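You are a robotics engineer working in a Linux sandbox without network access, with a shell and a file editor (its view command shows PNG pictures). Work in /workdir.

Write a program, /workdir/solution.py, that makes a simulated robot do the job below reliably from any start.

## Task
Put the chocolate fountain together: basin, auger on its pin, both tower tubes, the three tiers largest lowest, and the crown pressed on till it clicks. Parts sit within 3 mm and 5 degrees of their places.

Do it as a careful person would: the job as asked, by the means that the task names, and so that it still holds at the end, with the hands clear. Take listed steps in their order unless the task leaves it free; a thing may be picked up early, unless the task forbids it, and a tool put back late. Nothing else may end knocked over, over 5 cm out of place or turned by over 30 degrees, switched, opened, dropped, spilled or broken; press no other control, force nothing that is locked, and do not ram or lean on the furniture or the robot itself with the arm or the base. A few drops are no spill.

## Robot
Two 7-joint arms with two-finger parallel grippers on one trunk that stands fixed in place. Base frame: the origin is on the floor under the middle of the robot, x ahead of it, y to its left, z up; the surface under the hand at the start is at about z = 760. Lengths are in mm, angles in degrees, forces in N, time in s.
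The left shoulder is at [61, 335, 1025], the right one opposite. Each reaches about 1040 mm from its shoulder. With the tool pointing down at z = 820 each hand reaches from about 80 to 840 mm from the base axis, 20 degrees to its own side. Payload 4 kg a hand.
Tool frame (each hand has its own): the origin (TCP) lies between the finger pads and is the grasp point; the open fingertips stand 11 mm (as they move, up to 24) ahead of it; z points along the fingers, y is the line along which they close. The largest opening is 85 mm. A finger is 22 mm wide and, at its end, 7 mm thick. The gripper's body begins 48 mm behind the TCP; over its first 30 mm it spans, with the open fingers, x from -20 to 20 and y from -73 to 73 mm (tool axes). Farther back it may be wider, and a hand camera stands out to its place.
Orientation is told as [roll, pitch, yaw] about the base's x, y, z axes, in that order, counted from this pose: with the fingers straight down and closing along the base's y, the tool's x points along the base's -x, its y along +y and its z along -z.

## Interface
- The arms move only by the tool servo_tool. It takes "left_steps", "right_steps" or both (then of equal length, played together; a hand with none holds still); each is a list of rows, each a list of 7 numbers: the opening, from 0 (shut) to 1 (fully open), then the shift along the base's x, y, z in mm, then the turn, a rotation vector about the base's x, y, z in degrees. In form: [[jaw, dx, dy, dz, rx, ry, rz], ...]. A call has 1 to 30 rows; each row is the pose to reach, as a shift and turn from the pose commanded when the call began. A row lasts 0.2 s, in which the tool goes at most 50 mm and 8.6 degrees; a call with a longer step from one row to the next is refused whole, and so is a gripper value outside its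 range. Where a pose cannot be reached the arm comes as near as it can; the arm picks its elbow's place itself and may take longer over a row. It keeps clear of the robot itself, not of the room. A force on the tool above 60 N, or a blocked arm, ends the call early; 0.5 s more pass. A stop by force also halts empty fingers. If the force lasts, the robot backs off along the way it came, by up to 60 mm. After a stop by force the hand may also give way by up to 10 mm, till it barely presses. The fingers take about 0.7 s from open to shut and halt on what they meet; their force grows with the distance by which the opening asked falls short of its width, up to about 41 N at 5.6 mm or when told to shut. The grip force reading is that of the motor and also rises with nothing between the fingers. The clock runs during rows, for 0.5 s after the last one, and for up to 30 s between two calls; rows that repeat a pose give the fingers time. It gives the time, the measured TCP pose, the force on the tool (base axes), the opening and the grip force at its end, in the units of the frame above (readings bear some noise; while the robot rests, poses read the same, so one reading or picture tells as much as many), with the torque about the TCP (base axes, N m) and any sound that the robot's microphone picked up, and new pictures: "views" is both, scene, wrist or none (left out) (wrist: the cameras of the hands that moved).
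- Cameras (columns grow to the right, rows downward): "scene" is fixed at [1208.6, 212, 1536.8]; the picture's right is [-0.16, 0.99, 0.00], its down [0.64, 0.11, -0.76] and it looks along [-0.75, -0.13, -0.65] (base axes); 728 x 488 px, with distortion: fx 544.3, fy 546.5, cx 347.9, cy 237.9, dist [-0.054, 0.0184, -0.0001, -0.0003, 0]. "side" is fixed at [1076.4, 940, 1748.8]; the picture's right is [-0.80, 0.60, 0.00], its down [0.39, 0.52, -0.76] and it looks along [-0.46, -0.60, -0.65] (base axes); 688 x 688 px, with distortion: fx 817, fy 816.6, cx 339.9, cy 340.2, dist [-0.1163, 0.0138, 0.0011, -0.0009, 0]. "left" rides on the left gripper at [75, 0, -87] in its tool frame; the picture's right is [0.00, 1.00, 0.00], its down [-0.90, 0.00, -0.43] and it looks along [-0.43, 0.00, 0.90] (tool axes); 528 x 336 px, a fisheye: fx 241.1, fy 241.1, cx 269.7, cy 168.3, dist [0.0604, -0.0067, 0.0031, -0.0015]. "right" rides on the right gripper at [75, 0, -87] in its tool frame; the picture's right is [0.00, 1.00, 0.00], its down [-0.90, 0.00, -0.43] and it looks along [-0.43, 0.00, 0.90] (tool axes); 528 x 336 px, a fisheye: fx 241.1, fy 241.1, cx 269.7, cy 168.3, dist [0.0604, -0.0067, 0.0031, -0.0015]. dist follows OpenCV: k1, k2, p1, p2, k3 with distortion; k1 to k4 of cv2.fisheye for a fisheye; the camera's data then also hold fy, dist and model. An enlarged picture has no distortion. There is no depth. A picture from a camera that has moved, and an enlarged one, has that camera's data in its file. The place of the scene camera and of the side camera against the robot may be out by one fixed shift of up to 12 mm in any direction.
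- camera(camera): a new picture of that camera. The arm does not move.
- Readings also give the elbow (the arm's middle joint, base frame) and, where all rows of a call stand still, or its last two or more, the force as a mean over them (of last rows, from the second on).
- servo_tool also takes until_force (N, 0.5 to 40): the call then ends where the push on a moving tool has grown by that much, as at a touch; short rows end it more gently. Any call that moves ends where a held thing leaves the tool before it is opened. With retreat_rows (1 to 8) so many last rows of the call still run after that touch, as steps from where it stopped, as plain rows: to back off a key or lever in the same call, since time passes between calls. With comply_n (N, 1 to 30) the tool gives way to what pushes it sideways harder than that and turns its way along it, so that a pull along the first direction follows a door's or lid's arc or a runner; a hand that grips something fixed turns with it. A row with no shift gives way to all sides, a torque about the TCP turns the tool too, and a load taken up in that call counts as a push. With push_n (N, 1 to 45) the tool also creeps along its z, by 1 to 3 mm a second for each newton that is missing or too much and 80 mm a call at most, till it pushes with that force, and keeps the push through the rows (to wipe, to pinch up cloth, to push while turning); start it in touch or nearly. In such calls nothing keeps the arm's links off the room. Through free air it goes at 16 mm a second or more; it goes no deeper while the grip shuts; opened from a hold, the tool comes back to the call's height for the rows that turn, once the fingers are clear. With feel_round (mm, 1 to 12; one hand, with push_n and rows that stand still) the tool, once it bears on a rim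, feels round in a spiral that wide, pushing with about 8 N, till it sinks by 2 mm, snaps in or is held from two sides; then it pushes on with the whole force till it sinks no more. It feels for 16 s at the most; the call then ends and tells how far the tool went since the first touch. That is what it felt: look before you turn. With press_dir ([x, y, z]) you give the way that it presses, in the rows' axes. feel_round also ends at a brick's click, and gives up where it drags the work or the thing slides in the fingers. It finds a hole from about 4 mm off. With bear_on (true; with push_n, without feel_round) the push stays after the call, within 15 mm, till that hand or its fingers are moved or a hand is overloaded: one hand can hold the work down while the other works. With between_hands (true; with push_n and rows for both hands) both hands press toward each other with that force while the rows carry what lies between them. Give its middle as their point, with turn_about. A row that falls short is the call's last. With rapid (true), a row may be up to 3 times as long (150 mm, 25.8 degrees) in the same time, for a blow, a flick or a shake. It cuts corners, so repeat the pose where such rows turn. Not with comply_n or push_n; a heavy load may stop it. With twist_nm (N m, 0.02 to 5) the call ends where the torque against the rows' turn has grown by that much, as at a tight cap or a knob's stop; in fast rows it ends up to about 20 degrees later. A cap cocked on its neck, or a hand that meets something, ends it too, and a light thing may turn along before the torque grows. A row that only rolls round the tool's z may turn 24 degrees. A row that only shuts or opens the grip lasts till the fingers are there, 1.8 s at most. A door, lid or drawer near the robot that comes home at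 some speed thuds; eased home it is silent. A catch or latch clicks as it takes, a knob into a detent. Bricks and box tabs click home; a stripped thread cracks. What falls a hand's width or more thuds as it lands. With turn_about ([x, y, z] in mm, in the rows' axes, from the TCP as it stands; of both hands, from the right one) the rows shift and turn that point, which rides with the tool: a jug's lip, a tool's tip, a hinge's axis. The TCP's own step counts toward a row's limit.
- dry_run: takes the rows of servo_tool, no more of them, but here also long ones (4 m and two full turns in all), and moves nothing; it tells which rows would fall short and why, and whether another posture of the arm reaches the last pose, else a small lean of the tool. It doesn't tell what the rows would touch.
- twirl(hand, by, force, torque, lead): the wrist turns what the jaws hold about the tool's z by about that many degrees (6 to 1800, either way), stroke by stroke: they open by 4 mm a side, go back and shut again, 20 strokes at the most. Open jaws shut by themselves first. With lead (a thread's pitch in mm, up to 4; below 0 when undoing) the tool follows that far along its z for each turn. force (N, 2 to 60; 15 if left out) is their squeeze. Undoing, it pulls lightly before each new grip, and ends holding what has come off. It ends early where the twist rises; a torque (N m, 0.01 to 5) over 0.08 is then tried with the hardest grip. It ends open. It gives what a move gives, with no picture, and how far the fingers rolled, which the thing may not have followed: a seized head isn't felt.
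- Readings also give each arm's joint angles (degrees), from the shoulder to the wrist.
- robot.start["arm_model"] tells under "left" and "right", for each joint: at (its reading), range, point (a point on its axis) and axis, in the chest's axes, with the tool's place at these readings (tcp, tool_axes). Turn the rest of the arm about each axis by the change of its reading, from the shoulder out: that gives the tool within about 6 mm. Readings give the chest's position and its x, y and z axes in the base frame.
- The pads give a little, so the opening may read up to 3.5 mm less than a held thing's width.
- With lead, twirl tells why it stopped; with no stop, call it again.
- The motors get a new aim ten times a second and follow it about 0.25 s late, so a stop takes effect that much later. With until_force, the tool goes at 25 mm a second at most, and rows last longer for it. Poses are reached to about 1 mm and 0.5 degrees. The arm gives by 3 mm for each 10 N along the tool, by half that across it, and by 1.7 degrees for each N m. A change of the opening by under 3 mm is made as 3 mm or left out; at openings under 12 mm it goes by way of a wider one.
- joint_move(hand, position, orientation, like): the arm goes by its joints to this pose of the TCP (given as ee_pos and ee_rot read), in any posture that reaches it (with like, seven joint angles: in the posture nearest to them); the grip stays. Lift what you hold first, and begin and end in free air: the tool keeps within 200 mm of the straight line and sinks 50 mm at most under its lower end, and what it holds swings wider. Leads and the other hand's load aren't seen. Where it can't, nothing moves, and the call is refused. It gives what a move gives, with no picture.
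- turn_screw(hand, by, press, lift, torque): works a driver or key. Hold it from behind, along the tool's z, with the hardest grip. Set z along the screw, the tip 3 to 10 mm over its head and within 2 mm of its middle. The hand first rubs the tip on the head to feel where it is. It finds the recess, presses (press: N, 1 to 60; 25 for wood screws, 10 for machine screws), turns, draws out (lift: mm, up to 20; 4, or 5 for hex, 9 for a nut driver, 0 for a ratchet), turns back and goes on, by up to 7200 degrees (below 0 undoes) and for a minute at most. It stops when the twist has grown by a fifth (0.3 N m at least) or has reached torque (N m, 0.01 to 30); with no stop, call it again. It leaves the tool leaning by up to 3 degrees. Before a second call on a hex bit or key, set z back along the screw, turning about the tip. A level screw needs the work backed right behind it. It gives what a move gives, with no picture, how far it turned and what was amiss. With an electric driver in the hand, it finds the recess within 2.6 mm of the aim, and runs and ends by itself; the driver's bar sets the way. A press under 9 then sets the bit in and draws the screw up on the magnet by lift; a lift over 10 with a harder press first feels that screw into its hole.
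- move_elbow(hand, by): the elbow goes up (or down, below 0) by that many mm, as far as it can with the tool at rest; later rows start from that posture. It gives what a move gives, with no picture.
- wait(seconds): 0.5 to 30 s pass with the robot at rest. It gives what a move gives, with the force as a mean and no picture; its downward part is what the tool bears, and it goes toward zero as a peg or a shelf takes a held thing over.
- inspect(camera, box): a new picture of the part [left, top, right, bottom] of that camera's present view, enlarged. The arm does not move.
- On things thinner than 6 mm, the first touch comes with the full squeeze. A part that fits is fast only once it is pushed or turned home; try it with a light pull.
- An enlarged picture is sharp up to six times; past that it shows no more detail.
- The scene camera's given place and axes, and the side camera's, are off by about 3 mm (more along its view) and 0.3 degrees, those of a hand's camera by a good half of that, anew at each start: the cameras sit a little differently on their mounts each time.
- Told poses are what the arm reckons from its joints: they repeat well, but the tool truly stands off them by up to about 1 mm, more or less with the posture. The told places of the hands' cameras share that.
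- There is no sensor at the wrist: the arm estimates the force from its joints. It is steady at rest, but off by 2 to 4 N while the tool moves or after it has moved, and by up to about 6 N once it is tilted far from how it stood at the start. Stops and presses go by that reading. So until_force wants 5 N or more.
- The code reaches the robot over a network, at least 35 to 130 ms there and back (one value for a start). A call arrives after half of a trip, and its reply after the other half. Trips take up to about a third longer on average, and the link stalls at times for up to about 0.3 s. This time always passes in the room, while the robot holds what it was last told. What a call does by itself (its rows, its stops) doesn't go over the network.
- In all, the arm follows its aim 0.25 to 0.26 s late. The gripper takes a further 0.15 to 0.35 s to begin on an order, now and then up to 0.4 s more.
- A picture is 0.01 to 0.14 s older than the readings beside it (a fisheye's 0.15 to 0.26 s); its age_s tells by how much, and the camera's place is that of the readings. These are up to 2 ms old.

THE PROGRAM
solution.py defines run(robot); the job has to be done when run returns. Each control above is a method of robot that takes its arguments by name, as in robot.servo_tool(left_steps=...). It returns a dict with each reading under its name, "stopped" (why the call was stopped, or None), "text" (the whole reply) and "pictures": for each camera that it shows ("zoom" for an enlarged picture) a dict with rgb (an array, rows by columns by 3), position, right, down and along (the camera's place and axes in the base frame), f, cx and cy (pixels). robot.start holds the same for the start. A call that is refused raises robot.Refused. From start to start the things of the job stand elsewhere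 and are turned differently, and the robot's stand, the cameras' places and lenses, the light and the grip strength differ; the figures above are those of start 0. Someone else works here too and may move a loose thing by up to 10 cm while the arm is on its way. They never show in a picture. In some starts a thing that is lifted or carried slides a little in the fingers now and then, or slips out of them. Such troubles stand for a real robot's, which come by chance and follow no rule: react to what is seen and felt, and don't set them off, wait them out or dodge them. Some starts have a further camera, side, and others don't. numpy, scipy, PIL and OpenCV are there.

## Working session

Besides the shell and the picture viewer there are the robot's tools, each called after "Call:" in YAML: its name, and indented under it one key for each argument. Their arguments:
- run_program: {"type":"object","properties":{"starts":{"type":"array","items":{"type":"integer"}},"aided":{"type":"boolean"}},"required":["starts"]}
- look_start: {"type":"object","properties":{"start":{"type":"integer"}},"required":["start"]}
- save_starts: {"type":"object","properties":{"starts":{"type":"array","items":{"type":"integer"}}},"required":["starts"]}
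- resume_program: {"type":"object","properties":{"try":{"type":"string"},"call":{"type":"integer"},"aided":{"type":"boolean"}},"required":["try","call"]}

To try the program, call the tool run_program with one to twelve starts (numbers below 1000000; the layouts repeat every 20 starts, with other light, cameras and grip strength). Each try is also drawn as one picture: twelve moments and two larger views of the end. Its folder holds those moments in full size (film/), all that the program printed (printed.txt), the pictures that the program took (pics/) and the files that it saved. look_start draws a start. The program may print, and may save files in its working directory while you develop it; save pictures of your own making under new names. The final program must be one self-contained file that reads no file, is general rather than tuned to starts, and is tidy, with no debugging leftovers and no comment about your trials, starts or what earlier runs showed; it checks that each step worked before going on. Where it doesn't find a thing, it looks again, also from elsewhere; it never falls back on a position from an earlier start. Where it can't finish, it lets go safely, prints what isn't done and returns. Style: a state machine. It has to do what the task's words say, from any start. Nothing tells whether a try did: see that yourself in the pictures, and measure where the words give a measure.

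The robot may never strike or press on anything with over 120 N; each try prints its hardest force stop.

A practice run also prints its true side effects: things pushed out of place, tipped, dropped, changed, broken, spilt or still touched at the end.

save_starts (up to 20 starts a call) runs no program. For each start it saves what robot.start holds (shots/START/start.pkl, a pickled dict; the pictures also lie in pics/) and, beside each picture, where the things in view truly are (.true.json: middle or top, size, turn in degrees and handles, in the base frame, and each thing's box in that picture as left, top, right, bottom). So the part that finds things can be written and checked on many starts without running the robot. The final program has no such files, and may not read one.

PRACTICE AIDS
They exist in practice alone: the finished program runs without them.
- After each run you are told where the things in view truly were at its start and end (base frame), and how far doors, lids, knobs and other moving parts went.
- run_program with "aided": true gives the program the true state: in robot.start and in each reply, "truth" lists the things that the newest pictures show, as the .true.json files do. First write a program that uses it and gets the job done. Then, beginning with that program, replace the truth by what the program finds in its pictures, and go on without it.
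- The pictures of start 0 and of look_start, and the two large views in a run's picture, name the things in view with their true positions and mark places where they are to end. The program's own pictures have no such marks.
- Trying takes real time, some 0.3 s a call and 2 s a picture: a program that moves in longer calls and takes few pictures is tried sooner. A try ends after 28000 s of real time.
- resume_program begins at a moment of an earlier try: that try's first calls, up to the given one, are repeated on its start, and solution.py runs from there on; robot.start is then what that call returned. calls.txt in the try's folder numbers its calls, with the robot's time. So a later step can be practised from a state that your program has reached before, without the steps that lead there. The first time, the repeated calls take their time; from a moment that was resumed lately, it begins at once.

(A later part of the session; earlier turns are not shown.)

Call:
run_program:
  starts: [41,42,43,44,45,46,47,50,51,54,55,56]
  aided: true

```text
start 41: the program did not end by itself; ended at 269 s after 123 calls; force stops 0; side effects: none; picture: runs/012_start41/film.png
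truly, at the start (base frame, mm): fountain basin middle [505.0, 246.0, 778.0], turned 161.0 degrees; auger middle [558.0, -128.0, 842.0], turned -86.0 degrees; wide tower tube middle [540.0, -230.0, 810.0], turned 61.0 degrees; large fountain tier middle [476.0, 472.0, 779.0], turned -66.0 degrees; narrow tower tube middle [595.0, -323.0, 804.0], turned -159.0 degrees; medium fountain tier middle [454.0, -128.0, 780.0], turned -89.0 degrees; small fountain tier middle [437.0, -251.0, 777.0], turned 144.0 degrees; fountain crown middle [463.0, -429.0, 771.0], turned 31.0 degrees; spray bottle trigger middle [728.0, -408.0, 985.0], turned to -0.0 degrees (shut 0.0, open 20.0); spray bottle middle [710.0, -440.0, 895.0], turned -120.0 degrees; chocolate fountain base middle [505.0, 20.0, 802.0], turned -90.0 degrees; drying stand middle [562.0, -188.0, 773.0], turned -86.0 degrees; turntable plate middle [762.0, 170.0, 871.0], turned to -0.0 degrees (shut 0.0, open 360.0); clear tape roll middle [710.0, -200.0, 772.0], turned 110.0 degrees
truly, at the end (base frame, mm): fountain basin middle [505.0, 246.0, 778.0], turned 161.0 degrees; auger middle [558.0, -128.0, 842.0], turned -86.0 degrees; wide tower tube middle [540.0, -230.0, 810.0], turned 61.0 degrees; large fountain tier middle [476.0, 472.0, 779.0], turned -66.0 degrees; narrow tower tube middle [595.0, -323.0, 804.0], turned -159.0 degrees; medium fountain tier middle [454.0, -128.0, 780.0], turned -89.0 degrees; small fountain tier middle [437.0, -251.0, 777.0], turned 144.0 degrees; fountain crown middle [463.0, -429.0, 771.0], turned 31.0 degrees; spray bottle trigger middle [728.0, -408.0, 985.0], turned to -0.0 degrees (shut 0.0, open 20.0); spray bottle middle [710.0, -440.0, 895.0], turned -120.0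 degrees; drying stand middle [562.0, -188.0, 773.0], turned -86.0 degrees; clear tape roll middle [710.0, -200.0, 772.0], turned 110.0 degrees; turntable plate middle [762.0, 170.0, 871.0], turned to -0.0 degrees (shut 0.0, open 360.0); brown tape roll middle [695.0, -70.0, 772.0], turned 110.0 degrees; tape hub middle [715.0, 435.0, 781.0], turned 120.0 degrees; chocolate fountain base middle [505.0, 20.0, 802.0], turned -90.0 degrees
truly, parts that move: spray bottle trigger turns from 0 (shut) to 20 (open) degrees: -0 at the start, -0 to -0 on the way, -0 at the end; turntable plate turns from 0 (shut) to 360 (open) degrees: -0 at the start, -0 to -0 on the way, -0 at the end

start 42: the program ran to its end; ended at 940 s after 525 calls; force stops 0; side effects: none; picture: runs/012_start42/film.png
truly, at the start (base frame, mm): fountain basin middle [419.0, 262.0, 778.0], turned 159.0 degrees; auger middle [474.0, -67.0, 842.0], turned -91.0 degrees; wide tower tube middle [500.0, -261.0, 798.0], turned -2.0 degrees; large fountain tier middle [397.0, 539.0, 779.0], turned -17.0 degrees; narrow tower tube middle [338.0, -282.0, 804.0], turned -12.0 degrees; medium fountain tier middle [345.0, -90.0, 780.0], turned -90.0 degrees; small fountain tier middle [342.0, -201.0, 777.0], turned -83.0 degrees; fountain crown middle [440.0, -381.0, 771.0], turned 169.0 degrees; spray bottle trigger middle [628.0, -358.0, 985.0], turned to -0.0 degrees (shut 0.0, open 20.0); chocolate fountain base middle [405.0, 70.0, 802.0], turned -90.0 degrees; spray bottle middle [610.0, -390.0, 895.0], turned -120.0 degrees; drying stand middle [473.0, -127.0, 773.0], turned -91.0 degrees; brown tape roll middle [595.0, -20.0, 772.0], turned 110.0 degrees; clear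 tape roll middle [610.0, -150.0, 772.0], turned 110.0 degrees; turntable plate middle [662.0, 220.0, 871.0], turned to -0.0 degrees (shut 0.0, open 360.0); sponge middle [750.0, -300.0, 776.0]
truly, at the end (base frame, mm): fountain basin middle [404.0, 71.0, 828.0], turned 128.0 degrees; auger middle [405.0, 70.0, 896.0], turned -92.0 degrees; wide tower tube middle [405.0, 71.0, 851.0], turned 73.0 degrees; large fountain tier middle [405.0, 71.0, 866.0], turned -32.0 degrees; narrow tower tube middle [404.0, 71.0, 919.0], turned -28.0 degrees; medium fountain tier middle [404.0, 71.0, 906.0], turned -105.0 degrees; small fountain tier middle [404.0, 70.0, 933.0], turned -7.0 degrees; fountain crown middle [404.0, 71.0, 963.0], turned -102.0 degrees; spray bottle trigger middle [628.0, -358.0, 985.0], turned to -0.0 degrees (shut 0.0, open 20.0); drying stand middle [473.0, -127.0, 773.0], turned -91.0 degrees; spray bottle middle [610.0, -390.0, 895.0], turned -120.0 degrees; turntable plate middle [662.0, 220.0, 871.0], turned to -0.0 degrees (shut 0.0, open 360.0); clear tape roll middle [610.0, -150.0, 772.0], turned 110.0 degrees; tape hub middle [615.0, 485.0, 781.0], turned 120.0 degrees; chocolate fountain base middle [405.0, 70.0, 802.0], turned -90.0 degrees; brown tape roll middle [595.0, -20.0, 772.0], turned 110.0 degrees
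truly, parts that move: spray bottle trigger turns from 0 (shut) to 20 (open) degrees: -0 at the start, -0 to -0 on the way, -0 at the end; turntable plate turns from 0 (shut) to 360 (open) degrees: -0 at the start, -0 to -0 on the way, -0 at the end
basin: the left hand met something on its way
The fountain is together.
calls 525 time 940.3 cpu 75

start 43: the program ran to its end; ended at 740 s after 440 calls; force stops 0; side effects: none; picture: runs/012_start43/film.png
truly, at the start (base frame, mm): fountain basin middle [478.0, 244.0, 778.0], turned -107.0 degrees; auger middle [505.0, -121.0, 842.0], turned -80.0 degrees; wide tower tube middle [516.0, -294.0, 798.0], turned -87.0 degrees; large fountain tier middle [428.0, 538.0, 779.0], turned -147.0 degrees; narrow tower tube middle [457.0, -409.0, 804.0], turned 149.0 degrees; medium fountain tier middle [390.0, -131.0, 780.0], turned 81.0 degrees; small fountain tier middle [411.0, -257.0, 777.0], turned -93.0 degrees; fountain crown middle [374.0, -391.0, 771.0], turned 14.0 degrees; spray bottle trigger middle [678.0, -408.0, 985.0], turned to -0.0 degrees (shut 0.0, open 20.0); turntable plate middle [712.0, 170.0, 871.0], turned to -0.0 degrees (shut 0.0, open 360.0); chocolate fountain base middle [455.0, 20.0, 802.0], turned -90.0 degrees; spray bottle middle [660.0, -440.0, 895.0], turned -120.0 degrees; brown tape roll middle [645.0, -70.0, 772.0], turned 110.0 degrees; cake turntable middle [712.0, 170.0, 807.0], turned 90.0 degrees; drying stand middle [515.0, -180.0, 773.0], turned -80.0 degrees; clear tape roll middle [660.0, -200.0, 772.0], turned 110.0 degrees
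truly, at the end (base frame, mm): fountain basin middle [455.0, 20.0, 828.0], turned -152.0 degrees; auger middle [455.0, 20.0, 896.0], turned -91.0 degrees; wide tower tube middle [454.0, 20.0, 851.0], turned -86.0 degrees; large fountain tier middle [455.0, 20.0, 866.0], turned -161.0 degrees; narrow tower tube middle [455.0, 21.0, 919.0], turned -118.0 degrees; medium fountain tier middle [455.0, 20.0, 906.0], turned 114.0 degrees; small fountain tier middle [455.0, 20.0, 933.0], turned -30.0 degrees; fountain crown middle [455.0, 21.0, 963.0], turned 45.0 degrees; spray bottle trigger middle [678.0, -408.0, 985.0], turned to -0.0 degrees (shut 0.0, open 20.0); drying stand middle [515.0, -180.0, 773.0], turned -81.0 degrees; spray bottle middle [660.0, -440.0, 895.0], turned -120.0 degrees; turntable plate middle [712.0, 170.0, 871.0], turned to -0.0 degrees (shut 0.0, open 360.0); clear tape roll middle [660.0, -200.0, 772.0], turned 110.0 degrees; tape hub middle [665.0, 435.0, 781.0], turned 120.0 degrees; chocolate fountain base middle [455.0, 20.0, 802.0], turned -90.0 degrees; brown tape roll middle [645.0, -70.0, 772.0], turned 110.0 degrees
truly, parts that move: spray bottle trigger turns from 0 (shut) to 20 (open) degrees: -0 at the start, -0 to -0 on the way, -0 at the end; turntable plate turns from 0 (shut) to 360 (open) degrees: -0 at the start, -0 to -0 on the way, -0 at the end
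The fountain is together.
calls 440 time 740.1 cpu 49

start 44: the program did not end by itself; ended at 201 s after 94 calls; force stops 0; side effects: none; picture: runs/012_start44/film.png
truly, at the start (base frame, mm): fountain basin middle [463.0, 289.0, 778.0], turned -77.0 degrees; auger middle [514.0, -131.0, 842.0], turned -90.0 degrees; wide tower tube middle [514.0, -191.0, 810.0], turned -90.0 degrees; large fountain tier middle [446.0, 514.0, 779.0], turned 20.0 degrees; narrow tower tube middle [514.0, -353.0, 777.0], turned 178.0 degrees; medium fountain tier middle [406.0, -141.0, 780.0], turned -85.0 degrees; small fountain tier middle [409.0, -261.0, 777.0], turned 25.0 degrees; fountain crown middle [463.0, -376.0, 771.0], turned -67.0 degrees; spray bottle trigger middle [678.0, -408.0, 985.0], turned to -0.0 degrees (shut 0.0, open 20.0); turntable plate middle [712.0, 170.0, 871.0], turned to -0.0 degrees (shut 0.0, open 360.0); chocolate fountain base middle [455.0, 20.0, 802.0], turned -90.0 degrees; drying stand middle [514.0, -191.0, 773.0], turned -90.0 degrees; spray bottle middle [660.0, -440.0, 895.0], turned -120.0 degrees; brown tape roll middle [645.0, -70.0, 772.0], turned 110.0 degrees; cake turntable middle [712.0, 170.0, 807.0], turned 90.0 degrees; clear tape roll middle [660.0, -200.0, 772.0], turned 110.0 degrees
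truly, at the end (base frame, mm): fountain basin middle [463.0, 289.0, 778.0], turned -77.0 degrees; auger middle [514.0, -131.0, 842.0], turned -90.0 degrees; wide tower tube middle [514.0, -191.0, 810.0], turned -90.0 degrees; large fountain tier middle [446.0, 514.0, 779.0], turned 20.0 degrees; narrow tower tube middle [514.0, -353.0, 777.0], turned 178.0 degrees; medium fountain tier middle [406.0, -141.0, 780.0], turned -85.0 degrees; small fountain tier middle [409.0, -261.0, 777.0], turned 25.0 degrees; fountain crown middle [463.0, -376.0, 771.0], turned -67.0 degrees; chocolate fountain base middle [455.0, 20.0, 802.0], turned -90.0 degrees; turntable plate middle [712.0, 170.0, 871.0], turned to -0.0 degrees (shut 0.0, open 360.0); brown tape roll middle [645.0, -70.0, 772.0], turned 110.0 degrees; drying stand middle [514.0, -191.0, 773.0], turned -90.0 degrees; cake turntable middle [712.0, 170.0, 807.0], turned 90.0 degrees; tape hub middle [665.0, 435.0, 781.0], turned 120.0 degrees; clear tape roll middle [660.0, -200.0, 772.0], turned 110.0 degrees
truly, parts that move: spray bottle trigger turns from 0 (shut) to 20 (open) degrees: -0 at the start, -0 to -0 on the way, -0 at the end; turntable plate turns from 0 (shut) to 360 (open) degrees: -0 at the start, -0 to -0 on the way, -0 at the end

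start 45: the program did not end by itself; ended at 212 s after 94 calls; force stops 0; side effects: none; picture: runs/012_start45/film.png
truly, at the start (base frame, mm): fountain basin middle [368.0, 248.0, 778.0], turned -65.0 degrees; auger middle [474.0, -147.0, 842.0], turned -89.0 degrees; wide tower tube middle [506.0, -348.0, 798.0], turned -61.0 degrees; large fountain tier middle [434.0, 459.0, 779.0], turned 169.0 degrees; narrow tower tube middle [381.0, -257.0, 804.0], turned -52.0 degrees; medium fountain tier middle [310.0, -158.0, 780.0], turned -163.0 degrees; small fountain tier middle [383.0, -439.0, 777.0], turned 88.0 degrees; fountain crown middle [358.0, -342.0, 771.0], turned -91.0 degrees; spray bottle trigger middle [628.0, -408.0, 985.0], turned to -0.0 degrees (shut 0.0, open 20.0); spray bottle middle [610.0, -440.0, 895.0], turned -120.0 degrees; chocolate fountain base middle [405.0, 20.0, 802.0], turned -90.0 degrees; turntable plate middle [662.0, 170.0, 871.0], turned to -0.0 degrees (shut 0.0, open 360.0); brown tape roll middle [595.0, -70.0, 772.0], turned 110.0 degrees; drying stand middle [475.0, -207.0, 773.0], turned -89.0 degrees
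truly, at the end (base frame, mm): fountain basin middle [368.0, 248.0, 778.0], turned -65.0 degrees; auger middle [474.0, -147.0, 842.0], turned -89.0 degrees; wide tower tube middle [506.0, -348.0, 798.0], turned -61.0 degrees; large fountain tier middle [434.0, 459.0, 779.0], turned 169.0 degrees; narrow tower tube middle [381.0, -257.0, 804.0], turned -52.0 degrees; medium fountain tier middle [310.0, -158.0, 780.0], turned -163.0 degrees; small fountain tier middle [383.0, -439.0, 777.0], turned 88.0 degrees; fountain crown middle [358.0, -342.0, 771.0], turned -91.0 degrees; chocolate fountain base middle [405.0, 20.0, 802.0], turned -90.0 degrees; turntable plate middle [662.0, 170.0, 871.0], turned to -0.0 degrees (shut 0.0, open 360.0); brown tape roll middle [595.0, -70.0, 772.0], turned 110.0 degrees; drying stand middle [475.0, -207.0, 773.0], turned -89.0 degrees; cake turntable middle [662.0, 170.0, 807.0], turned 90.0 degrees; tape hub middle [615.0, 435.0, 781.0], turned 120.0 degrees; clear tape roll middle [610.0, -200.0, 772.0], turned 110.0 degrees
truly, parts that move: spray bottle trigger turns from 0 (shut) to 20 (open) degrees: -0 at the start, -0 to -0 on the way, -0 at the end; turntable plate turns from 0 (shut) to 360 (open) degrees: -0 at the start, -0 to -0 on the way, -0 at the end

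start 46: the program ran to its end; ended at 715 s after 436 calls; force stops 0; side effects: none; picture: runs/012_start46/film.png
truly, at the start (base frame, mm): fountain basin middle [468.0, 212.0, 778.0], turned -179.0 degrees; auger middle [476.0, -154.0, 842.0], turned -94.0 degrees; wide tower tube middle [471.0, -214.0, 810.0], turned -94.0 degrees; large fountain tier middle [428.0, 404.0, 779.0], turned -102.0 degrees; narrow tower tube middle [481.0, -297.0, 816.0], turned -58.0 degrees; medium fountain tier middle [360.0, -130.0, 780.0], turned -90.0 degrees; small fountain tier middle [349.0, -244.0, 777.0], turned -121.0 degrees; fountain crown middle [423.0, -382.0, 771.0], turned 91.0 degrees; spray bottle trigger middle [628.0, -408.0, 985.0], turned to -0.0 degrees (shut 0.0, open 20.0); spray bottle middle [610.0, -440.0, 895.0], turned -120.0 degrees; drying stand middle [471.0, -214.0, 773.0], turned -94.0 degrees; turntable plate middle [662.0, 170.0, 871.0], turned to -0.0 degrees (shut 0.0, open 360.0); chocolate fountain base middle [405.0, 20.0, 802.0], turned -90.0 degrees; clear tape roll middle [610.0, -200.0, 772.0], turned 110.0 degrees; cake turntable middle [662.0, 170.0, 807.0], turned 90.0 degrees; brown tape roll middle [595.0, -70.0, 772.0], turned 110.0 degrees
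truly, at the end (base frame, mm): fountain basin middle [405.0, 20.0, 828.0], turned 150.0 degrees; auger middle [405.0, 20.0, 896.0], turned -92.0 degrees; wide tower tube middle [405.0, 20.0, 851.0], turned -35.0 degrees; large fountain tier middle [405.0, 20.0, 866.0], turned -103.0 degrees; narrow tower tube middle [405.0, 21.0, 919.0], turned 15.0 degrees; medium fountain tier middle [405.0, 21.0, 906.0], turned -76.0 degrees; small fountain tier middle [405.0, 21.0, 933.0], turned -152.0 degrees; fountain crown middle [405.0, 21.0, 963.0], turned 104.0 degrees; spray bottle trigger middle [628.0, -408.0, 985.0], turned to -0.0 degrees (shut 0.0, open 20.0); drying stand middle [471.0, -214.0, 773.0], turned -94.0 degrees; spray bottle middle [610.0, -440.0, 895.0], turned -120.0 degrees; turntable plate middle [662.0, 170.0, 871.0], turned to -0.0 degrees (shut 0.0, open 360.0); clear tape roll middle [610.0, -200.0, 772.0], turned 110.0 degrees; tape hub middle [615.0, 435.0, 781.0], turned 120.0 degrees; chocolate fountain base middle [405.0, 20.0, 802.0], turned -90.0 degrees; brown tape roll middle [595.0, -70.0, 772.0], turned 110.0 degrees
truly, parts that move: spray bottle trigger turns from 0 (shut) to 20 (open) degrees: -0 at the start, -0 to -0 on the way, -0 at the end; turntable plate turns from 0 (shut) to 360 (open) degrees: -0 at the start, -0 to -0 on the way, -0 at the end
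The fountain is together.
calls 436 time 715.2 cpu 51

start 47: the program ran to its end; ended at 1282 s after 679 calls; force stops 0; side effects: none; picture: runs/012_start47/film.png
truly, at the start (base frame, mm): fountain basin middle [487.0, 268.0, 778.0], turned -74.0 degrees; auger middle [520.0, -80.0, 842.0], turned -90.0 degrees; wide tower tube middle [481.0, -334.0, 798.0], turned 103.0 degrees; large fountain tier middle [462.0, 544.0, 779.0], turned 86.0 degrees; narrow tower tube middle [544.0, -268.0, 804.0], turned 105.0 degrees; medium fountain tier middle [419.0, -82.0, 780.0], turned -88.0 degrees; small fountain tier middle [434.0, -187.0, 777.0], turned -91.0 degrees; fountain crown middle [400.0, -298.0, 771.0], turned 16.0 degrees; spray bottle trigger middle [678.0, -358.0, 985.0], turned to -0.0 degrees (shut 0.0, open 20.0); chocolate fountain base middle [455.0, 70.0, 802.0], turned -90.0 degrees; spray bottle middle [660.0, -390.0, 895.0], turned -120.0 degrees; drying stand middle [520.0, -140.0, 773.0], turned -90.0 degrees; turntable plate middle [712.0, 220.0, 871.0], turned to -0.0 degrees (shut 0.0, open 360.0); clear tape roll middle [660.0, -150.0, 772.0], turned 110.0 degrees; brown tape roll middle [645.0, -20.0, 772.0], turned 110.0 degrees; cake turntable middle [712.0, 220.0, 807.0], turned 90.0 degrees
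truly, at the end (base frame, mm): fountain basin middle [456.0, 71.0, 828.0], turned -120.0 degrees; auger middle [455.0, 71.0, 896.0], turned -90.0 degrees; wide tower tube middle [456.0, 70.0, 851.0], turned 118.0 degrees; large fountain tier middle [456.0, 71.0, 866.0], turned 55.0 degrees; narrow tower tube middle [457.0, 71.0, 919.0], turned 164.0 degrees; medium fountain tier middle [457.0, 71.0, 906.0], turned -90.0 degrees; small fountain tier middle [457.0, 71.0, 933.0], turned -60.0 degrees; fountain crown middle [161.0, 155.0, 57.0], turned 144.0 degrees; spray bottle trigger middle [678.0, -358.0, 985.0], turned to -0.0 degrees (shut 0.0, open 20.0); drying stand middle [520.0, -140.0, 773.0], turned -90.0 degrees; spray bottle middle [660.0, -390.0, 895.0], turned -120.0 degrees; turntable plate middle [712.0, 220.0, 871.0], turned to -0.0 degrees (shut 0.0, open 360.0); clear tape roll middle [660.0, -150.0, 772.0], turned 110.0 degrees; tape hub middle [665.0, 485.0, 781.0], turned 120.0 degrees; chocolate fountain base middle [455.0, 70.0, 802.0], turned -90.0 degrees; brown tape roll middle [645.0, -20.0, 772.0], turned 110.0 degrees
truly, parts that move: spray bottle trigger turns from 0 (shut) to 20 (open) degrees: -0 at the start, -0 to -0 on the way, -0 at the end; turntable plate turns from 0 (shut) to 360 (open) degrees: -0 at the start, -0 to -0 on the way, -0 at the end
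small tier: it is no longer where it was
crown: it has not clicked
crown: it is nowhere to be seen
crown: it is nowhere to be seen
crown: it is nowhere to be seen
crown: it is nowhere to be seen
Not done: crown
calls 679 time 1282.3 cpu 97

start 50: the program ran to its end; ended at 753 s after 436 calls; force stops 0; side effects: none; picture: runs/012_start50/film.png
truly, at the start (base frame, mm): fountain basin middle [478.0, 162.0, 778.0], turned -170.0 degrees; auger middle [552.0, -176.0, 842.0], turned -90.0 degrees; wide tower tube middle [537.0, -400.0, 798.0], turned -140.0 degrees; large fountain tier middle [563.0, 365.0, 779.0], turned 151.0 degrees; narrow tower tube middle [660.0, -343.0, 777.0], turned -109.0 degrees; medium fountain tier middle [438.0, -182.0, 780.0], turned -93.0 degrees; small fountain tier middle [436.0, -313.0, 777.0], turned -93.0 degrees; fountain crown middle [458.0, -489.0, 771.0], turned -111.0 degrees; chocolate fountain base middle [505.0, -30.0, 802.0], turned -90.0 degrees; spray bottle trigger middle [728.0, -458.0, 985.0], turned to -0.0 degrees (shut 0.0, open 20.0); spray bottle middle [710.0, -490.0, 895.0], turned -120.0 degrees; turntable plate middle [762.0, 120.0, 871.0], turned to -0.0 degrees (shut 0.0, open 360.0); drying stand middle [553.0, -236.0, 773.0], turned -90.0 degrees; cake turntable middle [762.0, 120.0, 807.0], turned 90.0 degrees; brown tape roll middle [695.0, -120.0, 772.0], turned 110.0 degrees
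truly, at the end (base frame, mm): fountain basin middle [505.0, -30.0, 828.0], turned -154.0 degrees; auger middle [505.0, -30.0, 896.0], turned -89.0 degrees; wide tower tube middle [505.0, -30.0, 851.0], turned -124.0 degrees; large fountain tier middle [505.0, -31.0, 866.0], turned 151.0 degrees; narrow tower tube middle [505.0, -30.0, 919.0], turned -134.0 degrees; medium fountain tier middle [504.0, -30.0, 906.0], turned -92.0 degrees; small fountain tier middle [505.0, -30.0, 933.0], turned -62.0 degrees; fountain crown middle [505.0, -30.0, 963.0], turned -80.0 degrees; spray bottle trigger middle [728.0, -458.0, 985.0], turned to -0.0 degrees (shut 0.0, open 20.0); drying stand middle [552.0, -236.0, 773.0], turned -90.0 degrees; spray bottle middle [710.0, -490.0, 895.0], turned -120.0 degrees; turntable plate middle [762.0, 120.0, 871.0], turned to -0.0 degrees (shut 0.0, open 360.0); clear tape roll middle [710.0, -250.0, 772.0], turned 110.0 degrees; tape hub middle [715.0, 385.0, 781.0], turned 120.0 degrees; chocolate fountain base middle [505.0, -30.0, 802.0], turned -90.0 degrees; cake turntable middle [762.0, 120.0, 807.0], turned 90.0 degrees
truly, parts that move: spray bottle trigger turns from 0 (shut) to 20 (open) degrees: -0 at the start, -0 to -0 on the way, -0 at the end; turntable plate turns from 0 (shut) to 360 (open) degrees: -0 at the start, -0 to -0 on the way, -0 at the end
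The fountain is together.
calls 436 time 752.4 cpu 52

start 51: the program ran to its end; ended at 545 s after 297 calls; force stops 0; side effects: none; picture: runs/012_start51/film.png
truly, at the start (base frame, mm): fountain basin middle [578.0, 325.0, 778.0], turned -97.0 degrees; auger middle [618.0, -50.0, 842.0], turned -91.0 degrees; wide tower tube middle [617.0, -109.0, 810.0], turned -91.0 degrees; large fountain tier middle [574.0, 529.0, 779.0], turned 103.0 degrees; narrow tower tube middle [616.0, -169.0, 816.0], turned -91.0 degrees; medium fountain tier middle [602.0, -352.0, 780.0], turned -161.0 degrees; small fountain tier middle [530.0, -197.0, 777.0], turned -93.0 degrees; fountain crown middle [479.0, -312.0, 771.0], turned 49.0 degrees; drying stand middle [617.0, -109.0, 773.0], turned -91.0 degrees; chocolate fountain base middle [555.0, 70.0, 802.0], turned -90.0 degrees; spray bottle trigger middle [778.0, -358.0, 985.0], turned to -0.0 degrees (shut 0.0, open 20.0); clear tape roll middle [760.0, -150.0, 772.0], turned 110.0 degrees
truly, at the end (base frame, mm): fountain basin middle [554.0, 70.0, 828.0], turned -142.0 degrees; auger middle [618.0, -49.0, 842.0], turned -92.0 degrees; wide tower tube middle [617.0, -109.0, 810.0], turned -91.0 degrees; large fountain tier middle [574.0, 529.0, 779.0], turned 103.0 degrees; narrow tower tube middle [616.0, -169.0, 816.0], turned -91.0 degrees; medium fountain tier middle [602.0, -352.0, 780.0], turned -161.0 degrees; small fountain tier middle [530.0, -197.0, 777.0], turned -93.0 degrees; fountain crown middle [479.0, -312.0, 771.0], turned 49.0 degrees; spray bottle trigger middle [778.0, -358.0, 985.0], turned to -0.0 degrees (shut 0.0, open 20.0); spray bottle middle [760.0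, -390.0, 895.0], turned -120.0 degrees; drying stand middle [617.0, -109.0, 773.0], turned -91.0 degrees; turntable plate middle [812.0, 220.0, 871.0], turned to -0.0 degrees (shut 0.0, open 360.0); clear tape roll middle [760.0, -150.0, 772.0], turned 110.0 degrees; tape hub middle [765.0, 485.0, 781.0], turned 120.0 degrees; chocolate fountain base middle [555.0, 70.0, 802.0], turned -90.0 degrees; cake turntable middle [812.0, 220.0, 807.0], turned 90.0 degrees
truly, parts that move: spray bottle trigger turns from 0 (shut) to 20 (open) degrees: -0 at the start, -0 to -0 on the way, -0 at the end; turntable plate turns from 0 (shut) to 360 (open) degrees: -0 at the start, -0 to -0 on the way, -0 at the end
auger: the left hand fell short of its goal
auger: the left hand fell short of its goal
auger: the left hand fell short of its goal
auger: the left hand fell short of its goal
auger: the left hand fell short of its goal
auger: the left hand fell short of its goal
Not done: auger, wide tube, narrow tube, large tier, medium tier, small tier, crown
calls 297 time 545.4 cpu 61

start 54: the program ran to its end; ended at 1046 s after 508 calls; force stops 0; side effects: none; picture: runs/012_start54/film.png
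truly, at the start (base frame, mm): fountain basin middle [525.0, 182.0, 778.0], turned -77.0 degrees; auger middle [550.0, -269.0, 842.0], turned -85.0 degrees; wide tower tube middle [620.0, -35.0, 798.0], turned 80.0 degrees; large fountain tier middle [517.0, 417.0, 779.0], turned 78.0 degrees; narrow tower tube middle [424.0, -512.0, 804.0], turned 106.0 degrees; medium fountain tier middle [427.0, -221.0, 780.0], turned -89.0 degrees; small fountain tier middle [466.0, -336.0, 777.0], turned -89.0 degrees; fountain crown middle [537.0, -519.0, 771.0], turned 8.0 degrees; spray bottle trigger middle [729.0, -508.0, 985.0], turned to -0.0 degrees (shut 0.0, open 20.0); spray bottle middle [710.0, -540.0, 895.0], turned -120.0 degrees; drying stand middle [556.0, -328.0, 773.0], turned -85.0 degrees; clear tape roll middle [710.0, -300.0, 772.0], turned 110.0 degrees; chocolate fountain base middle [505.0, -80.0, 802.0], turned -90.0 degrees; sponge middle [850.0, -450.0, 776.0]; brown tape roll middle [695.0, -170.0, 772.0], turned 110.0 degrees
truly, at the end (base frame, mm): fountain basin middle [504.0, -80.0, 828.0], turned -74.0 degrees; auger middle [505.0, -80.0, 896.0], turned -89.0 degrees; wide tower tube middle [620.0, -35.0, 798.0], turned 80.0 degrees; large fountain tier middle [517.0, 417.0, 779.0], turned 78.0 degrees; narrow tower tube middle [424.0, -512.0, 804.0], turned 106.0 degrees; medium fountain tier middle [427.0, -221.0, 780.0], turned -89.0 degrees; small fountain tier middle [466.0, -336.0, 777.0], turned -89.0 degrees; fountain crown middle [537.0, -519.0, 771.0], turned 8.0 degrees; spray bottle trigger middle [729.0, -508.0, 985.0], turned to -0.0 degrees (shut 0.0, open 20.0); drying stand middle [556.0, -328.0, 773.0], turned -85.0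 degrees; spray bottle middle [710.0, -540.0, 895.0], turned -120.0 degrees; turntable plate middle [762.0, 70.0, 871.0], turned to -0.0 degrees (shut 0.0, open 360.0); clear tape roll middle [710.0, -300.0, 772.0], turned 110.0 degrees; tape hub middle [715.0, 335.0, 781.0], turned 120.0 degrees; chocolate fountain base middle [505.0, -80.0, 802.0], turned -90.0 degrees; cake turntable middle [762.0, 70.0, 807.0], turned 90.0 degrees
truly, parts that move: spray bottle trigger turns from 0 (shut) to 20 (open) degrees: -0 at the start, -0 to -0 on the way, -0 at the end; turntable plate turns from 0 (shut) to 360 (open) degrees: -0 at the start, -0 to -0 on the way, -0 at the end
wide tube: the right hand met something on its way
wide tube: the right hand met something on its way
wide tube: the right hand met something on its way
wide tube: the right hand met something on its way
wide tube: the right hand met something on its way
Not done: wide tube, narrow tube, large tier, medium tier, small tier, crown
calls 508 time 1046.3 cpu 94

start 55: the program ran to its end; ended at 1041 s after 582 calls; force stops 0; side effects: none; picture: runs/012_start55/film.png
truly, at the start (base frame, mm): fountain basin middle [462.0, 240.0, 778.0], turned 1.0 degrees; auger middle [478.0, -98.0, 842.0], turned -96.0 degrees; wide tower tube middle [475.0, -312.0, 798.0], turned -157.0 degrees; large fountain tier middle [426.0, 446.0, 779.0], turned -105.0 degrees; narrow tower tube middle [567.0, -225.0, 777.0], turned 79.0 degrees; medium fountain tier middle [353.0, -83.0, 780.0], turned -90.0 degrees; small fountain tier middle [356.0, -248.0, 777.0], turned -76.0 degrees; fountain crown middle [379.0, -387.0, 771.0], turned 137.0 degrees; chocolate fountain base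 middle [405.0, 70.0, 802.0], turned -90.0 degrees; spray bottle trigger middle [628.0, -358.0, 985.0], turned to -0.0 degrees (shut 0.0, open 20.0); turntable plate middle [662.0, 220.0, 871.0], turned to -0.0 degrees (shut 0.0, open 360.0); brown tape roll middle [595.0, -20.0, 772.0], turned 110.0 degrees; drying stand middle [472.0, -158.0, 773.0], turned -96.0 degrees; spray bottle middle [610.0, -390.0, 895.0], turned -120.0 degrees; cake turntable middle [662.0, 220.0, 807.0], turned 90.0 degrees; clear tape roll middle [610.0, -150.0, 772.0], turned 110.0 degrees
truly, at the end (base frame, mm): fountain basin middle [405.0, 70.0, 828.0], turned 1.0 degrees; auger middle [405.0, 70.0, 896.0], turned -91.0 degrees; wide tower tube middle [405.0, 70.0, 851.0], turned -97.0 degrees; large fountain tier middle [405.0, 71.0, 866.0], turned -135.0 degrees; narrow tower tube middle [406.0, 70.0, 919.0], turned -90.0 degrees; medium fountain tier middle [405.0, 70.0, 906.0], turned -75.0 degrees; small fountain tier middle [406.0, 70.0, 933.0], turned -16.0 degrees; fountain crown middle [406.0, 70.0, 963.0], turned -134.0 degrees; spray bottle trigger middle [628.0, -358.0, 985.0], turned to -0.0 degrees (shut 0.0, open 20.0); drying stand middle [472.0, -158.0, 773.0], turned -96.0 degrees; spray bottle middle [610.0, -390.0, 895.0], turned -120.0 degrees; turntable plate middle [662.0, 220.0, 871.0], turned to -0.0 degrees (shut 0.0, open 360.0); clear tape roll middle [610.0, -149.0, 772.0], turned 111.0 degrees; tape hub middle [615.0, 485.0, 781.0], turned 120.0 degrees; chocolate fountain base middle [405.0, 70.0, 802.0], turned -90.0 degrees; cake turntable middle [662.0, 220.0, 807.0], turned 90.0 degrees
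truly, parts that move: spray bottle trigger turns from 0 (shut) to 20 (open) degrees: -0 at the start, -0 to -0 on the way, -0 at the end; turntable plate turns from 0 (shut) to 360 (open) degrees: -0 at the start, -0 to -0 on the way, -0 at the end
narrow tube: the right hand met something on its way
narrow tube: the right hand met something on its way
The fountain is together.
calls 582 time 1041.3 cpu 81

start 56: the program did not end by itself; ended at 201 s after 96 calls; force stops 0; side effects: none; picture: runs/012_start56/film.png
truly, at the start (base frame, mm): fountain basin middle [511.0, 278.0, 778.0], turned 163.0 degrees; auger middle [577.0, -90.0, 842.0], turned -91.0 degrees; wide tower tube middle [626.0, -286.0, 782.0], turned 26.0 degrees; large fountain tier middle [499.0, 510.0, 779.0], turned -71.0 degrees; narrow tower tube middle [424.0, -347.0, 804.0], turned -23.0 degrees; medium fountain tier middle [445.0, -85.0, 780.0], turned -98.0 degrees; small fountain tier middle [439.0, -229.0, 777.0], turned -100.0 degrees; fountain crown middle [536.0, -383.0, 771.0], turned 90.0 degrees; chocolate fountain base middle [505.0, 70.0, 802.0], turned -90.0 degrees; spray bottle trigger middle [728.0, -358.0, 985.0], turned to -0.0 degrees (shut 0.0, open 20.0); drying stand middle [575.0, -150.0, 773.0], turned -91.0 degrees; turntable plate middle [762.0, 220.0, 871.0], turned to -0.0 degrees (shut 0.0, open 360.0); brown tape roll middle [695.0, -20.0, 772.0], turned 110.0 degrees; spray bottle middle [710.0, -390.0, 895.0], turned -120.0 degrees; cake turntable middle [762.0, 220.0, 807.0], turned 90.0 degrees; clear tape roll middle [710.0, -150.0, 772.0], turned 110.0 degrees
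truly, at the end (base frame, mm): fountain basin middle [511.0, 278.0, 778.0], turned 163.0 degrees; auger middle [577.0, -90.0, 842.0], turned -91.0 degrees; wide tower tube middle [626.0, -286.0, 782.0], turned 26.0 degrees; large fountain tier middle [499.0, 510.0, 779.0], turned -71.0 degrees; narrow tower tube middle [424.0, -347.0, 804.0], turned -23.0 degrees; medium fountain tier middle [445.0, -85.0, 780.0], turned -98.0 degrees; small fountain tier middle [439.0, -229.0, 777.0], turned -100.0 degrees; fountain crown middle [536.0, -383.0, 771.0], turned 90.0 degrees; chocolate fountain base middle [505.0, 70.0, 802.0], turned -90.0 degrees; turntable plate middle [762.0, 220.0, 871.0], turned to -0.0 degrees (shut 0.0, open 360.0); brown tape roll middle [695.0, -20.0, 772.0], turned 110.0 degrees; drying stand middle [575.0, -150.0, 773.0], turned -91.0 degrees; cake turntable middle [762.0, 220.0, 807.0], turned 90.0 degrees; tape hub middle [715.0, 485.0, 781.0], turned 120.0 degrees; clear tape roll middle [710.0, -150.0, 772.0], turned 110.0 degrees
truly, parts that move: spray bottle trigger turns from 0 (shut) to 20 (open) degrees: -0 at the start, -0 to -0 on the way, -0 at the end; turntable plate turns from 0 (shut) to 360 (open) degrees: -0 at the start, -0 to -0 on the way, -0 at the end
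```

```bash
cd /workdir/runs; for s in 41 44 45 56; do echo == $s; ls 012_start$s; cat 012_start$s/printed.txt | tail -5; tail -4 012_start$s/log.txt; tail -2 012_start$s/calls.txt; done; free -m
```

```text
== 41
calls.txt
film
film.png
log.txt
pics
printed.txt
solution.py
   measure medium foun m=0.67 mid=[ 453.5  -127.85  780.61] tilt=0.0 err=[-0.5   0.15  0.61] ttilt=0
   measure small fount m=0.40 mid=[ 452.29 -125.96  777.85] tilt=0.0
   measure small fount m=0.76 mid=[ 437.16 -251.46  777.64] tilt=0.0 err=[ 0.16 -0.46  0.64] ttilt=0
   measure wide tower  m=0.71 mid=[ 539.58 -229.89  810.23] tilt=0.0 err=[-0.42  0.11  0.23] ttilt=0
122 268.5 s wait
123 268.6 s inspect
== 44
calls.txt
film
film.png
log.txt
pics
printed.txt
solution.py
survey basin t=0.0 #0
   find_base chocolate f m=0.76 mid=[453.49  18.3  799.58] tilt=0.0 moved=[-2.51 -1.7  -2.42] err=[-1.51 -1.7  -2.42] ttilt=0
   calibrate left [454.98  19.63 759.26] [ 76.24  -0.87 -86.66] -0.0
   calibrate right [455.05  20.47 759.93] [ 78.49  -2.1  -88.97] -0.1
93 201.0 s wait
94 201.3 s inspect
== 45
calls.txt
film
film.png
log.txt
pics
printed.txt
solution.py
survey basin t=0.0 #0
   find_base chocolate f m=0.76 mid=[402.84  21.53 801.83] tilt=0.0 moved=[-1.16  3.53 -0.17] err=[-2.16  1.53 -0.17] ttilt=0
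   calibrate left [405.2   20.09 759.57] [ 75.     0.13 -86.52] -0.1
   calibrate right [405.35  20.25 759.01] [ 77.5    1.5  -85.86] 0.1
93 211.8 s wait
94 211.9 s inspect
== 56
calls.txt
film
film.png
log.txt
pics
printed.txt
solution.py
survey basin t=0.0 #0
   find_base chocolate f m=0.74 mid=[503.86  67.56 803.29] tilt=0.0 moved=[-0.14 -2.44  1.29] err=[-1.14 -2.44  1.29] ttilt=0
   calibrate left [504.85  70.18 760.22] [ 73.02  -0.47 -87.25] 0.1
   calibrate right [505.12  69.92 760.52] [ 74.45  -0.94 -84.9 ] -0.1
95 201.3 s wait
96 201.3 s inspect
               total        used        free      shared  buff/cache   available
Mem:            3984         342        3519          13         344        3642
Swap:              0           0           0
```

```bash
cd /workdir/runs; sed -n '/approach auger/,$p' 012_start51/log.txt | cut -c1-250 | grep -v "measure" | head -24; echo; sed -n '/approach wide/,$p' 012_start54/log.txt | cut -c1-250 | grep -v "measure" | head -14;  echo; sed -n '/approach narrow/,/approach large/p' 012_start55/log.txt | cut -c1-250 | grep -v "measure"
```

```text
approach auger t=317.5 #161
   plan right None
   plan left (Grip(width=8, height=122.5, lean=0.0, across=0.0, back=0.0), 30.0, 270, array([ 27.,  61., -30.,  33.,  26.,  89.,  18.]), array([ 13.,  41., -30.,  66.,  20.,  78.,  19.]), np.float64(1.1))
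   still_there auger m=0.42 mid=[618.   -50.79 841.94] tilt=0.0 moved=[ 0.21 -1.96  0.02] err=[-0.   -0.79 -0.06] ttilt=0 dyaw=-0.1
   still_there auger m=0.61 mid=[618.36 -50.43 841.78] tilt=0.0 moved=[ 0.37  0.35 -0.16] err=[ 0.36 -0.43 -0.22] ttilt=0 dyaw=1.0
   still_there auger m=0.62 mid=[618.27 -50.42 841.7 ] tilt=0.0 moved=[-0.1   0.01 -0.07] err=[ 0.27 -0.42 -0.3 ] ttilt=0 dyaw=0.3
   #177 dry_run None F None w None ['left hand would fall short: row 1 (row 1: joint 4 at its end (1 is at the shoulder); short by 14.0 mm and 0.0 degrees; another posture of the arm reaches the last pose)']
   #178 servo_tool [618.1, -50.4, 1007.5] F [0.9, 1.0, -0.1] w 7.9 ['left hand out of reach, approached as far as the arm can: row 3 (row 3: joint 4 at its end (1 is at the shoulder); short by 14.0 mm and 0.0 degrees)']
auger: the left hand fell short of its goal
recover auger t=339.4 #178
   #180 dry_run None F None w None ['left hand would fall short: row 1, 2 (row 1: joint 4 at its end (1 is at the shoulder); short by 11.0 mm and 0.0 degrees; another posture of the arm reaches the last pose']
   #181 servo_tool [616.8, -49.6, 1011.8] F [0.1, -0.2, -2.6] w 7.9 ['left hand out of reach, approached as far as the arm can: row 1 (row 1: joint 4 at its end (1 is at the shoulder); short by 11.0 mm and 0.0 degrees)']
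auger: the left hand fell short of its goal
recover auger t=341.3 #181
   #183 dry_run None F None w None ['left hand would fall short: row 1, 2 (row 1: joint 4 at its end (1 is at the shoulder); short by 11.0 mm and 0.0 degrees; another posture of the arm reaches the last pose']
   #184 servo_tool [616.5, -49.5, 1016.6] F [0.5, 1.4, -1.9] w 7.9 ['left hand out of reach, approached as far as the arm can: row 1 (row 1: joint 4 at its end (1 is at the shoulder); short by 11.0 mm and 0.0 degrees)']
auger: the left hand fell short of its goal
recover auger t=343.2 #184
   #190 servo_tool [619.0, -50.6, 919.0] F [0.7, -1.3, 0.3] w 7.9 ['stopped in row 7 (left hand): touch']
survey auger t=356.3 #193
   find_base fountain ba m=0.90 mid=[554.7   69.48 826.93] tilt=0.0 moved=[ 0.7  -0.52 -1.07] err=[ 0.7  -0.52 -1.07] ttilt=0
approach auger t=495.2 #261
   plan right None
   plan left (Grip(width=8, height=122.5, lean=0.0, across=0.0, back=0.0), 30.0, 270, array([ 27.,  61., -30.,  33.,  26.,  89.,  19.]), array([ 13.,  41., -30.,  66.,  20.,  78.,  19.]), np.float64(1.1))

approach wide tube t=371.9 #198
   plan right (Grip(width=38, height=52.5, lean=45, across=-11, back=0.0), 60.0, 1, array([-19.,  60., -49.,  93.,  -3.,  20.,  73.]), array([-31.,  47., -54., 114., -19.,  16.,  88.]), np.float64(203.6))
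   still_there wide tower  m=0.77 mid=[620.9  -35.33 798.82] tilt=0.0 moved=[ 1.99 -0.59  0.48] err=[ 0.9  -0.33  0.82] ttilt=0
   still_there wide tower  m=0.81 mid=[620.06 -34.97 798.91] tilt=0.0 moved=[-0.84  0.36  0.1 ] err=[0.06 0.03 0.91] ttilt=0
   #208 servo_tool [618.5, -42.6, 848.0] F [0.6, 3.2, 2.1] w 59.7 ['stopped in row 5 (right hand): touch']
wide tube: the right hand met something on its way
recover wide tube t=386.0 #208
survey wide tube t=387.9 #209
   find_base fountain ba m=0.77 mid=[503.83 -80.37 827.88] tilt=0.0 moved=[ 1.83 -0.37 -0.12] err=[-0.17 -0.37 -0.12] ttilt=0
approach wide tube t=528.5 #272
   plan right (Grip(width=38, height=52.5, lean=45, across=-11, back=0.0), 60.0, 211, array([-19.,  60., -49.,  93.,  -3.,  20.,  73.]), array([  43.,   55.,  -17.,   69.,   46.,   94., -143.]), np.float64(248.2))
   still_there wide tower  m=0.78 mid=[620.93 -35.1  798.73] tilt=0.0 moved=[ 2.01 -1.    0.42] err=[ 0.93 -0.1   0.73] ttilt=0
   still_there wide tower  m=0.80 mid=[620.27 -34.95 798.85] tilt=0.0 moved=[-0.66  0.16  0.12] err=[0.27 0.05 0.85] ttilt=0
   #282 servo_tool [619.2, -42.8, 847.1] F [-0.7, 2.0, 0.5] w 59.7 ['stopped in row 5 (right hand): touch']

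approach narrow tube t=422.2 #235
   plan right (Grip(width=31, height=np.float64(60.943745906806505), lean=75, across=0, back=np.float64(8.958234957973604)), 53.0, 135, array([ -3.,  61., -26.,  61.,  17.,  78., -27.]), array([ -2.,  68., -42.,  72., -31.,  80., 121.]), np.float64(1
   still_there narrow towe m=0.31 mid=[ 566.7  -225.55  777.73] tilt=93.1 moved=[-0.13 -0.54 -0.2 ] err=[-0.3  -0.55  0.73] ttilt=93
   still_there narrow towe m=0.45 mid=[ 567.03 -224.69  777.69] tilt=93.1 moved=[ 0.33  0.86 -0.04] err=[0.03 0.31 0.69] ttilt=93
   #245 servo_tool [588.2, -228.1, 806.4] F [0.1, -0.7, 0.4] w 52.8 ['stopped in row 5 (right hand): touch']
narrow tube: the right hand met something on its way
recover narrow tube t=440.2 #245
survey narrow tube t=442.6 #246
   find_base fountain ba m=0.85 mid=[405.03  70.32 827.66] tilt=0.0 moved=[ 1.03  0.32 -0.34] err=[ 0.03  0.32 -0.34] ttilt=0
approach narrow tube t=577.2 #306
   plan right (Grip(width=31, height=np.float64(60.943745906806505), lean=75, across=0, back=np.float64(8.958234957973604)), 41.0, 135, array([ -3.,  62., -26.,  61.,  16.,  79., -27.]), array([ -2.,  68., -42.,  72., -31.,  80., 121.]), np.float64(2
   still_there narrow towe m=0.31 mid=[ 566.52 -225.26  777.68] tilt=93.2 moved=[-0.19 -0.35 -0.19] err=[-0.48 -0.26  0.68] ttilt=93
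   still_there narrow towe m=0.43 mid=[ 566.85 -224.78  777.57] tilt=93.2 moved=[ 0.33  0.48 -0.11] err=[-0.15  0.22  0.57] ttilt=93
   #316 servo_tool [588.3, -227.6, 801.0] F [-1.6, 0.0, 0.4] w 40.7 ['stopped in row 5 (right hand): touch']
narrow tube: the right hand met something on its way
recover narrow tube t=596.1 #316
survey narrow tube t=598.4 #317
   find_base fountain ba m=0.84 mid=[405.08  70.1  827.43] tilt=0.0 moved=[ 1.08  0.1  -0.57] err=[ 0.08  0.1  -0.57] ttilt=0
approach narrow tube t=728.8 #379
   plan right (Grip(width=38, height=np.float64(29.345669695453182), lean=75, across=0, back=np.float64(10.51114922858873)), 48.0, 135, array([ -3.,  58., -26.,  70.,  16.,  73., -29.]), array([ -2.,  72., -43.,  72., -29.,  78., 123.]), np.float64(4
   still_there narrow towe m=0.33 mid=[ 566.8  -225.25  777.75] tilt=93.2 moved=[-0.04 -0.34 -0.21] err=[-0.2  -0.25  0.75] ttilt=93
   still_there narrow towe m=0.40 mid=[ 566.59 -224.84  777.59] tilt=93.2 moved=[-0.21  0.4  -0.16] err=[-0.41  0.16  0.59] ttilt=93
   still_there narrow towe m=0.62 mid=[ 567.01 -224.58  777.47] tilt=93.2 moved=[ 0.42  0.27 -0.12] err=[0.01 0.42 0.47] ttilt=93
   check_tower fountain ba m=0.74 mid=[405.45  69.59 827.9 ] tilt=0.0 moved=[ 0.37 -0.51 -0.1 ] err=[ 0.45 -0.41 -0.1 ] ttilt=0
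   check_grip narrow towe m=0.49 mid=[ 405.17   70.74 1034.89] tilt=0.3 moved=[0.05 0.1  0.13] err=[ 0.17 -0.26 -0.11] ttilt=0
   check_grip narrow towe m=0.49 mid=[ 405.17   70.74 1034.89] tilt=0.3 moved=[ 4.5  -4.42  1.35] err=[ 0.17 -0.26 -0.11] ttilt=0
   #407 servo_tool [412.6, 61.7, 906.5] F [0.4, 1.2, 1.4] w 36.9 ['stopped in row 14 (right hand): touch']
   lowered 0.0 [-10.9  91.2 -81.9  71.3  11.5  73.4  93.9]
   verify narrow towe m=0.80 mid=[403.92  70.3  920.29] tilt=0.1 moved=[-1.15  0.2   1.29] err=[-0.08  0.3   1.29] ttilt=0
approach large tier t=784.7 #416
```

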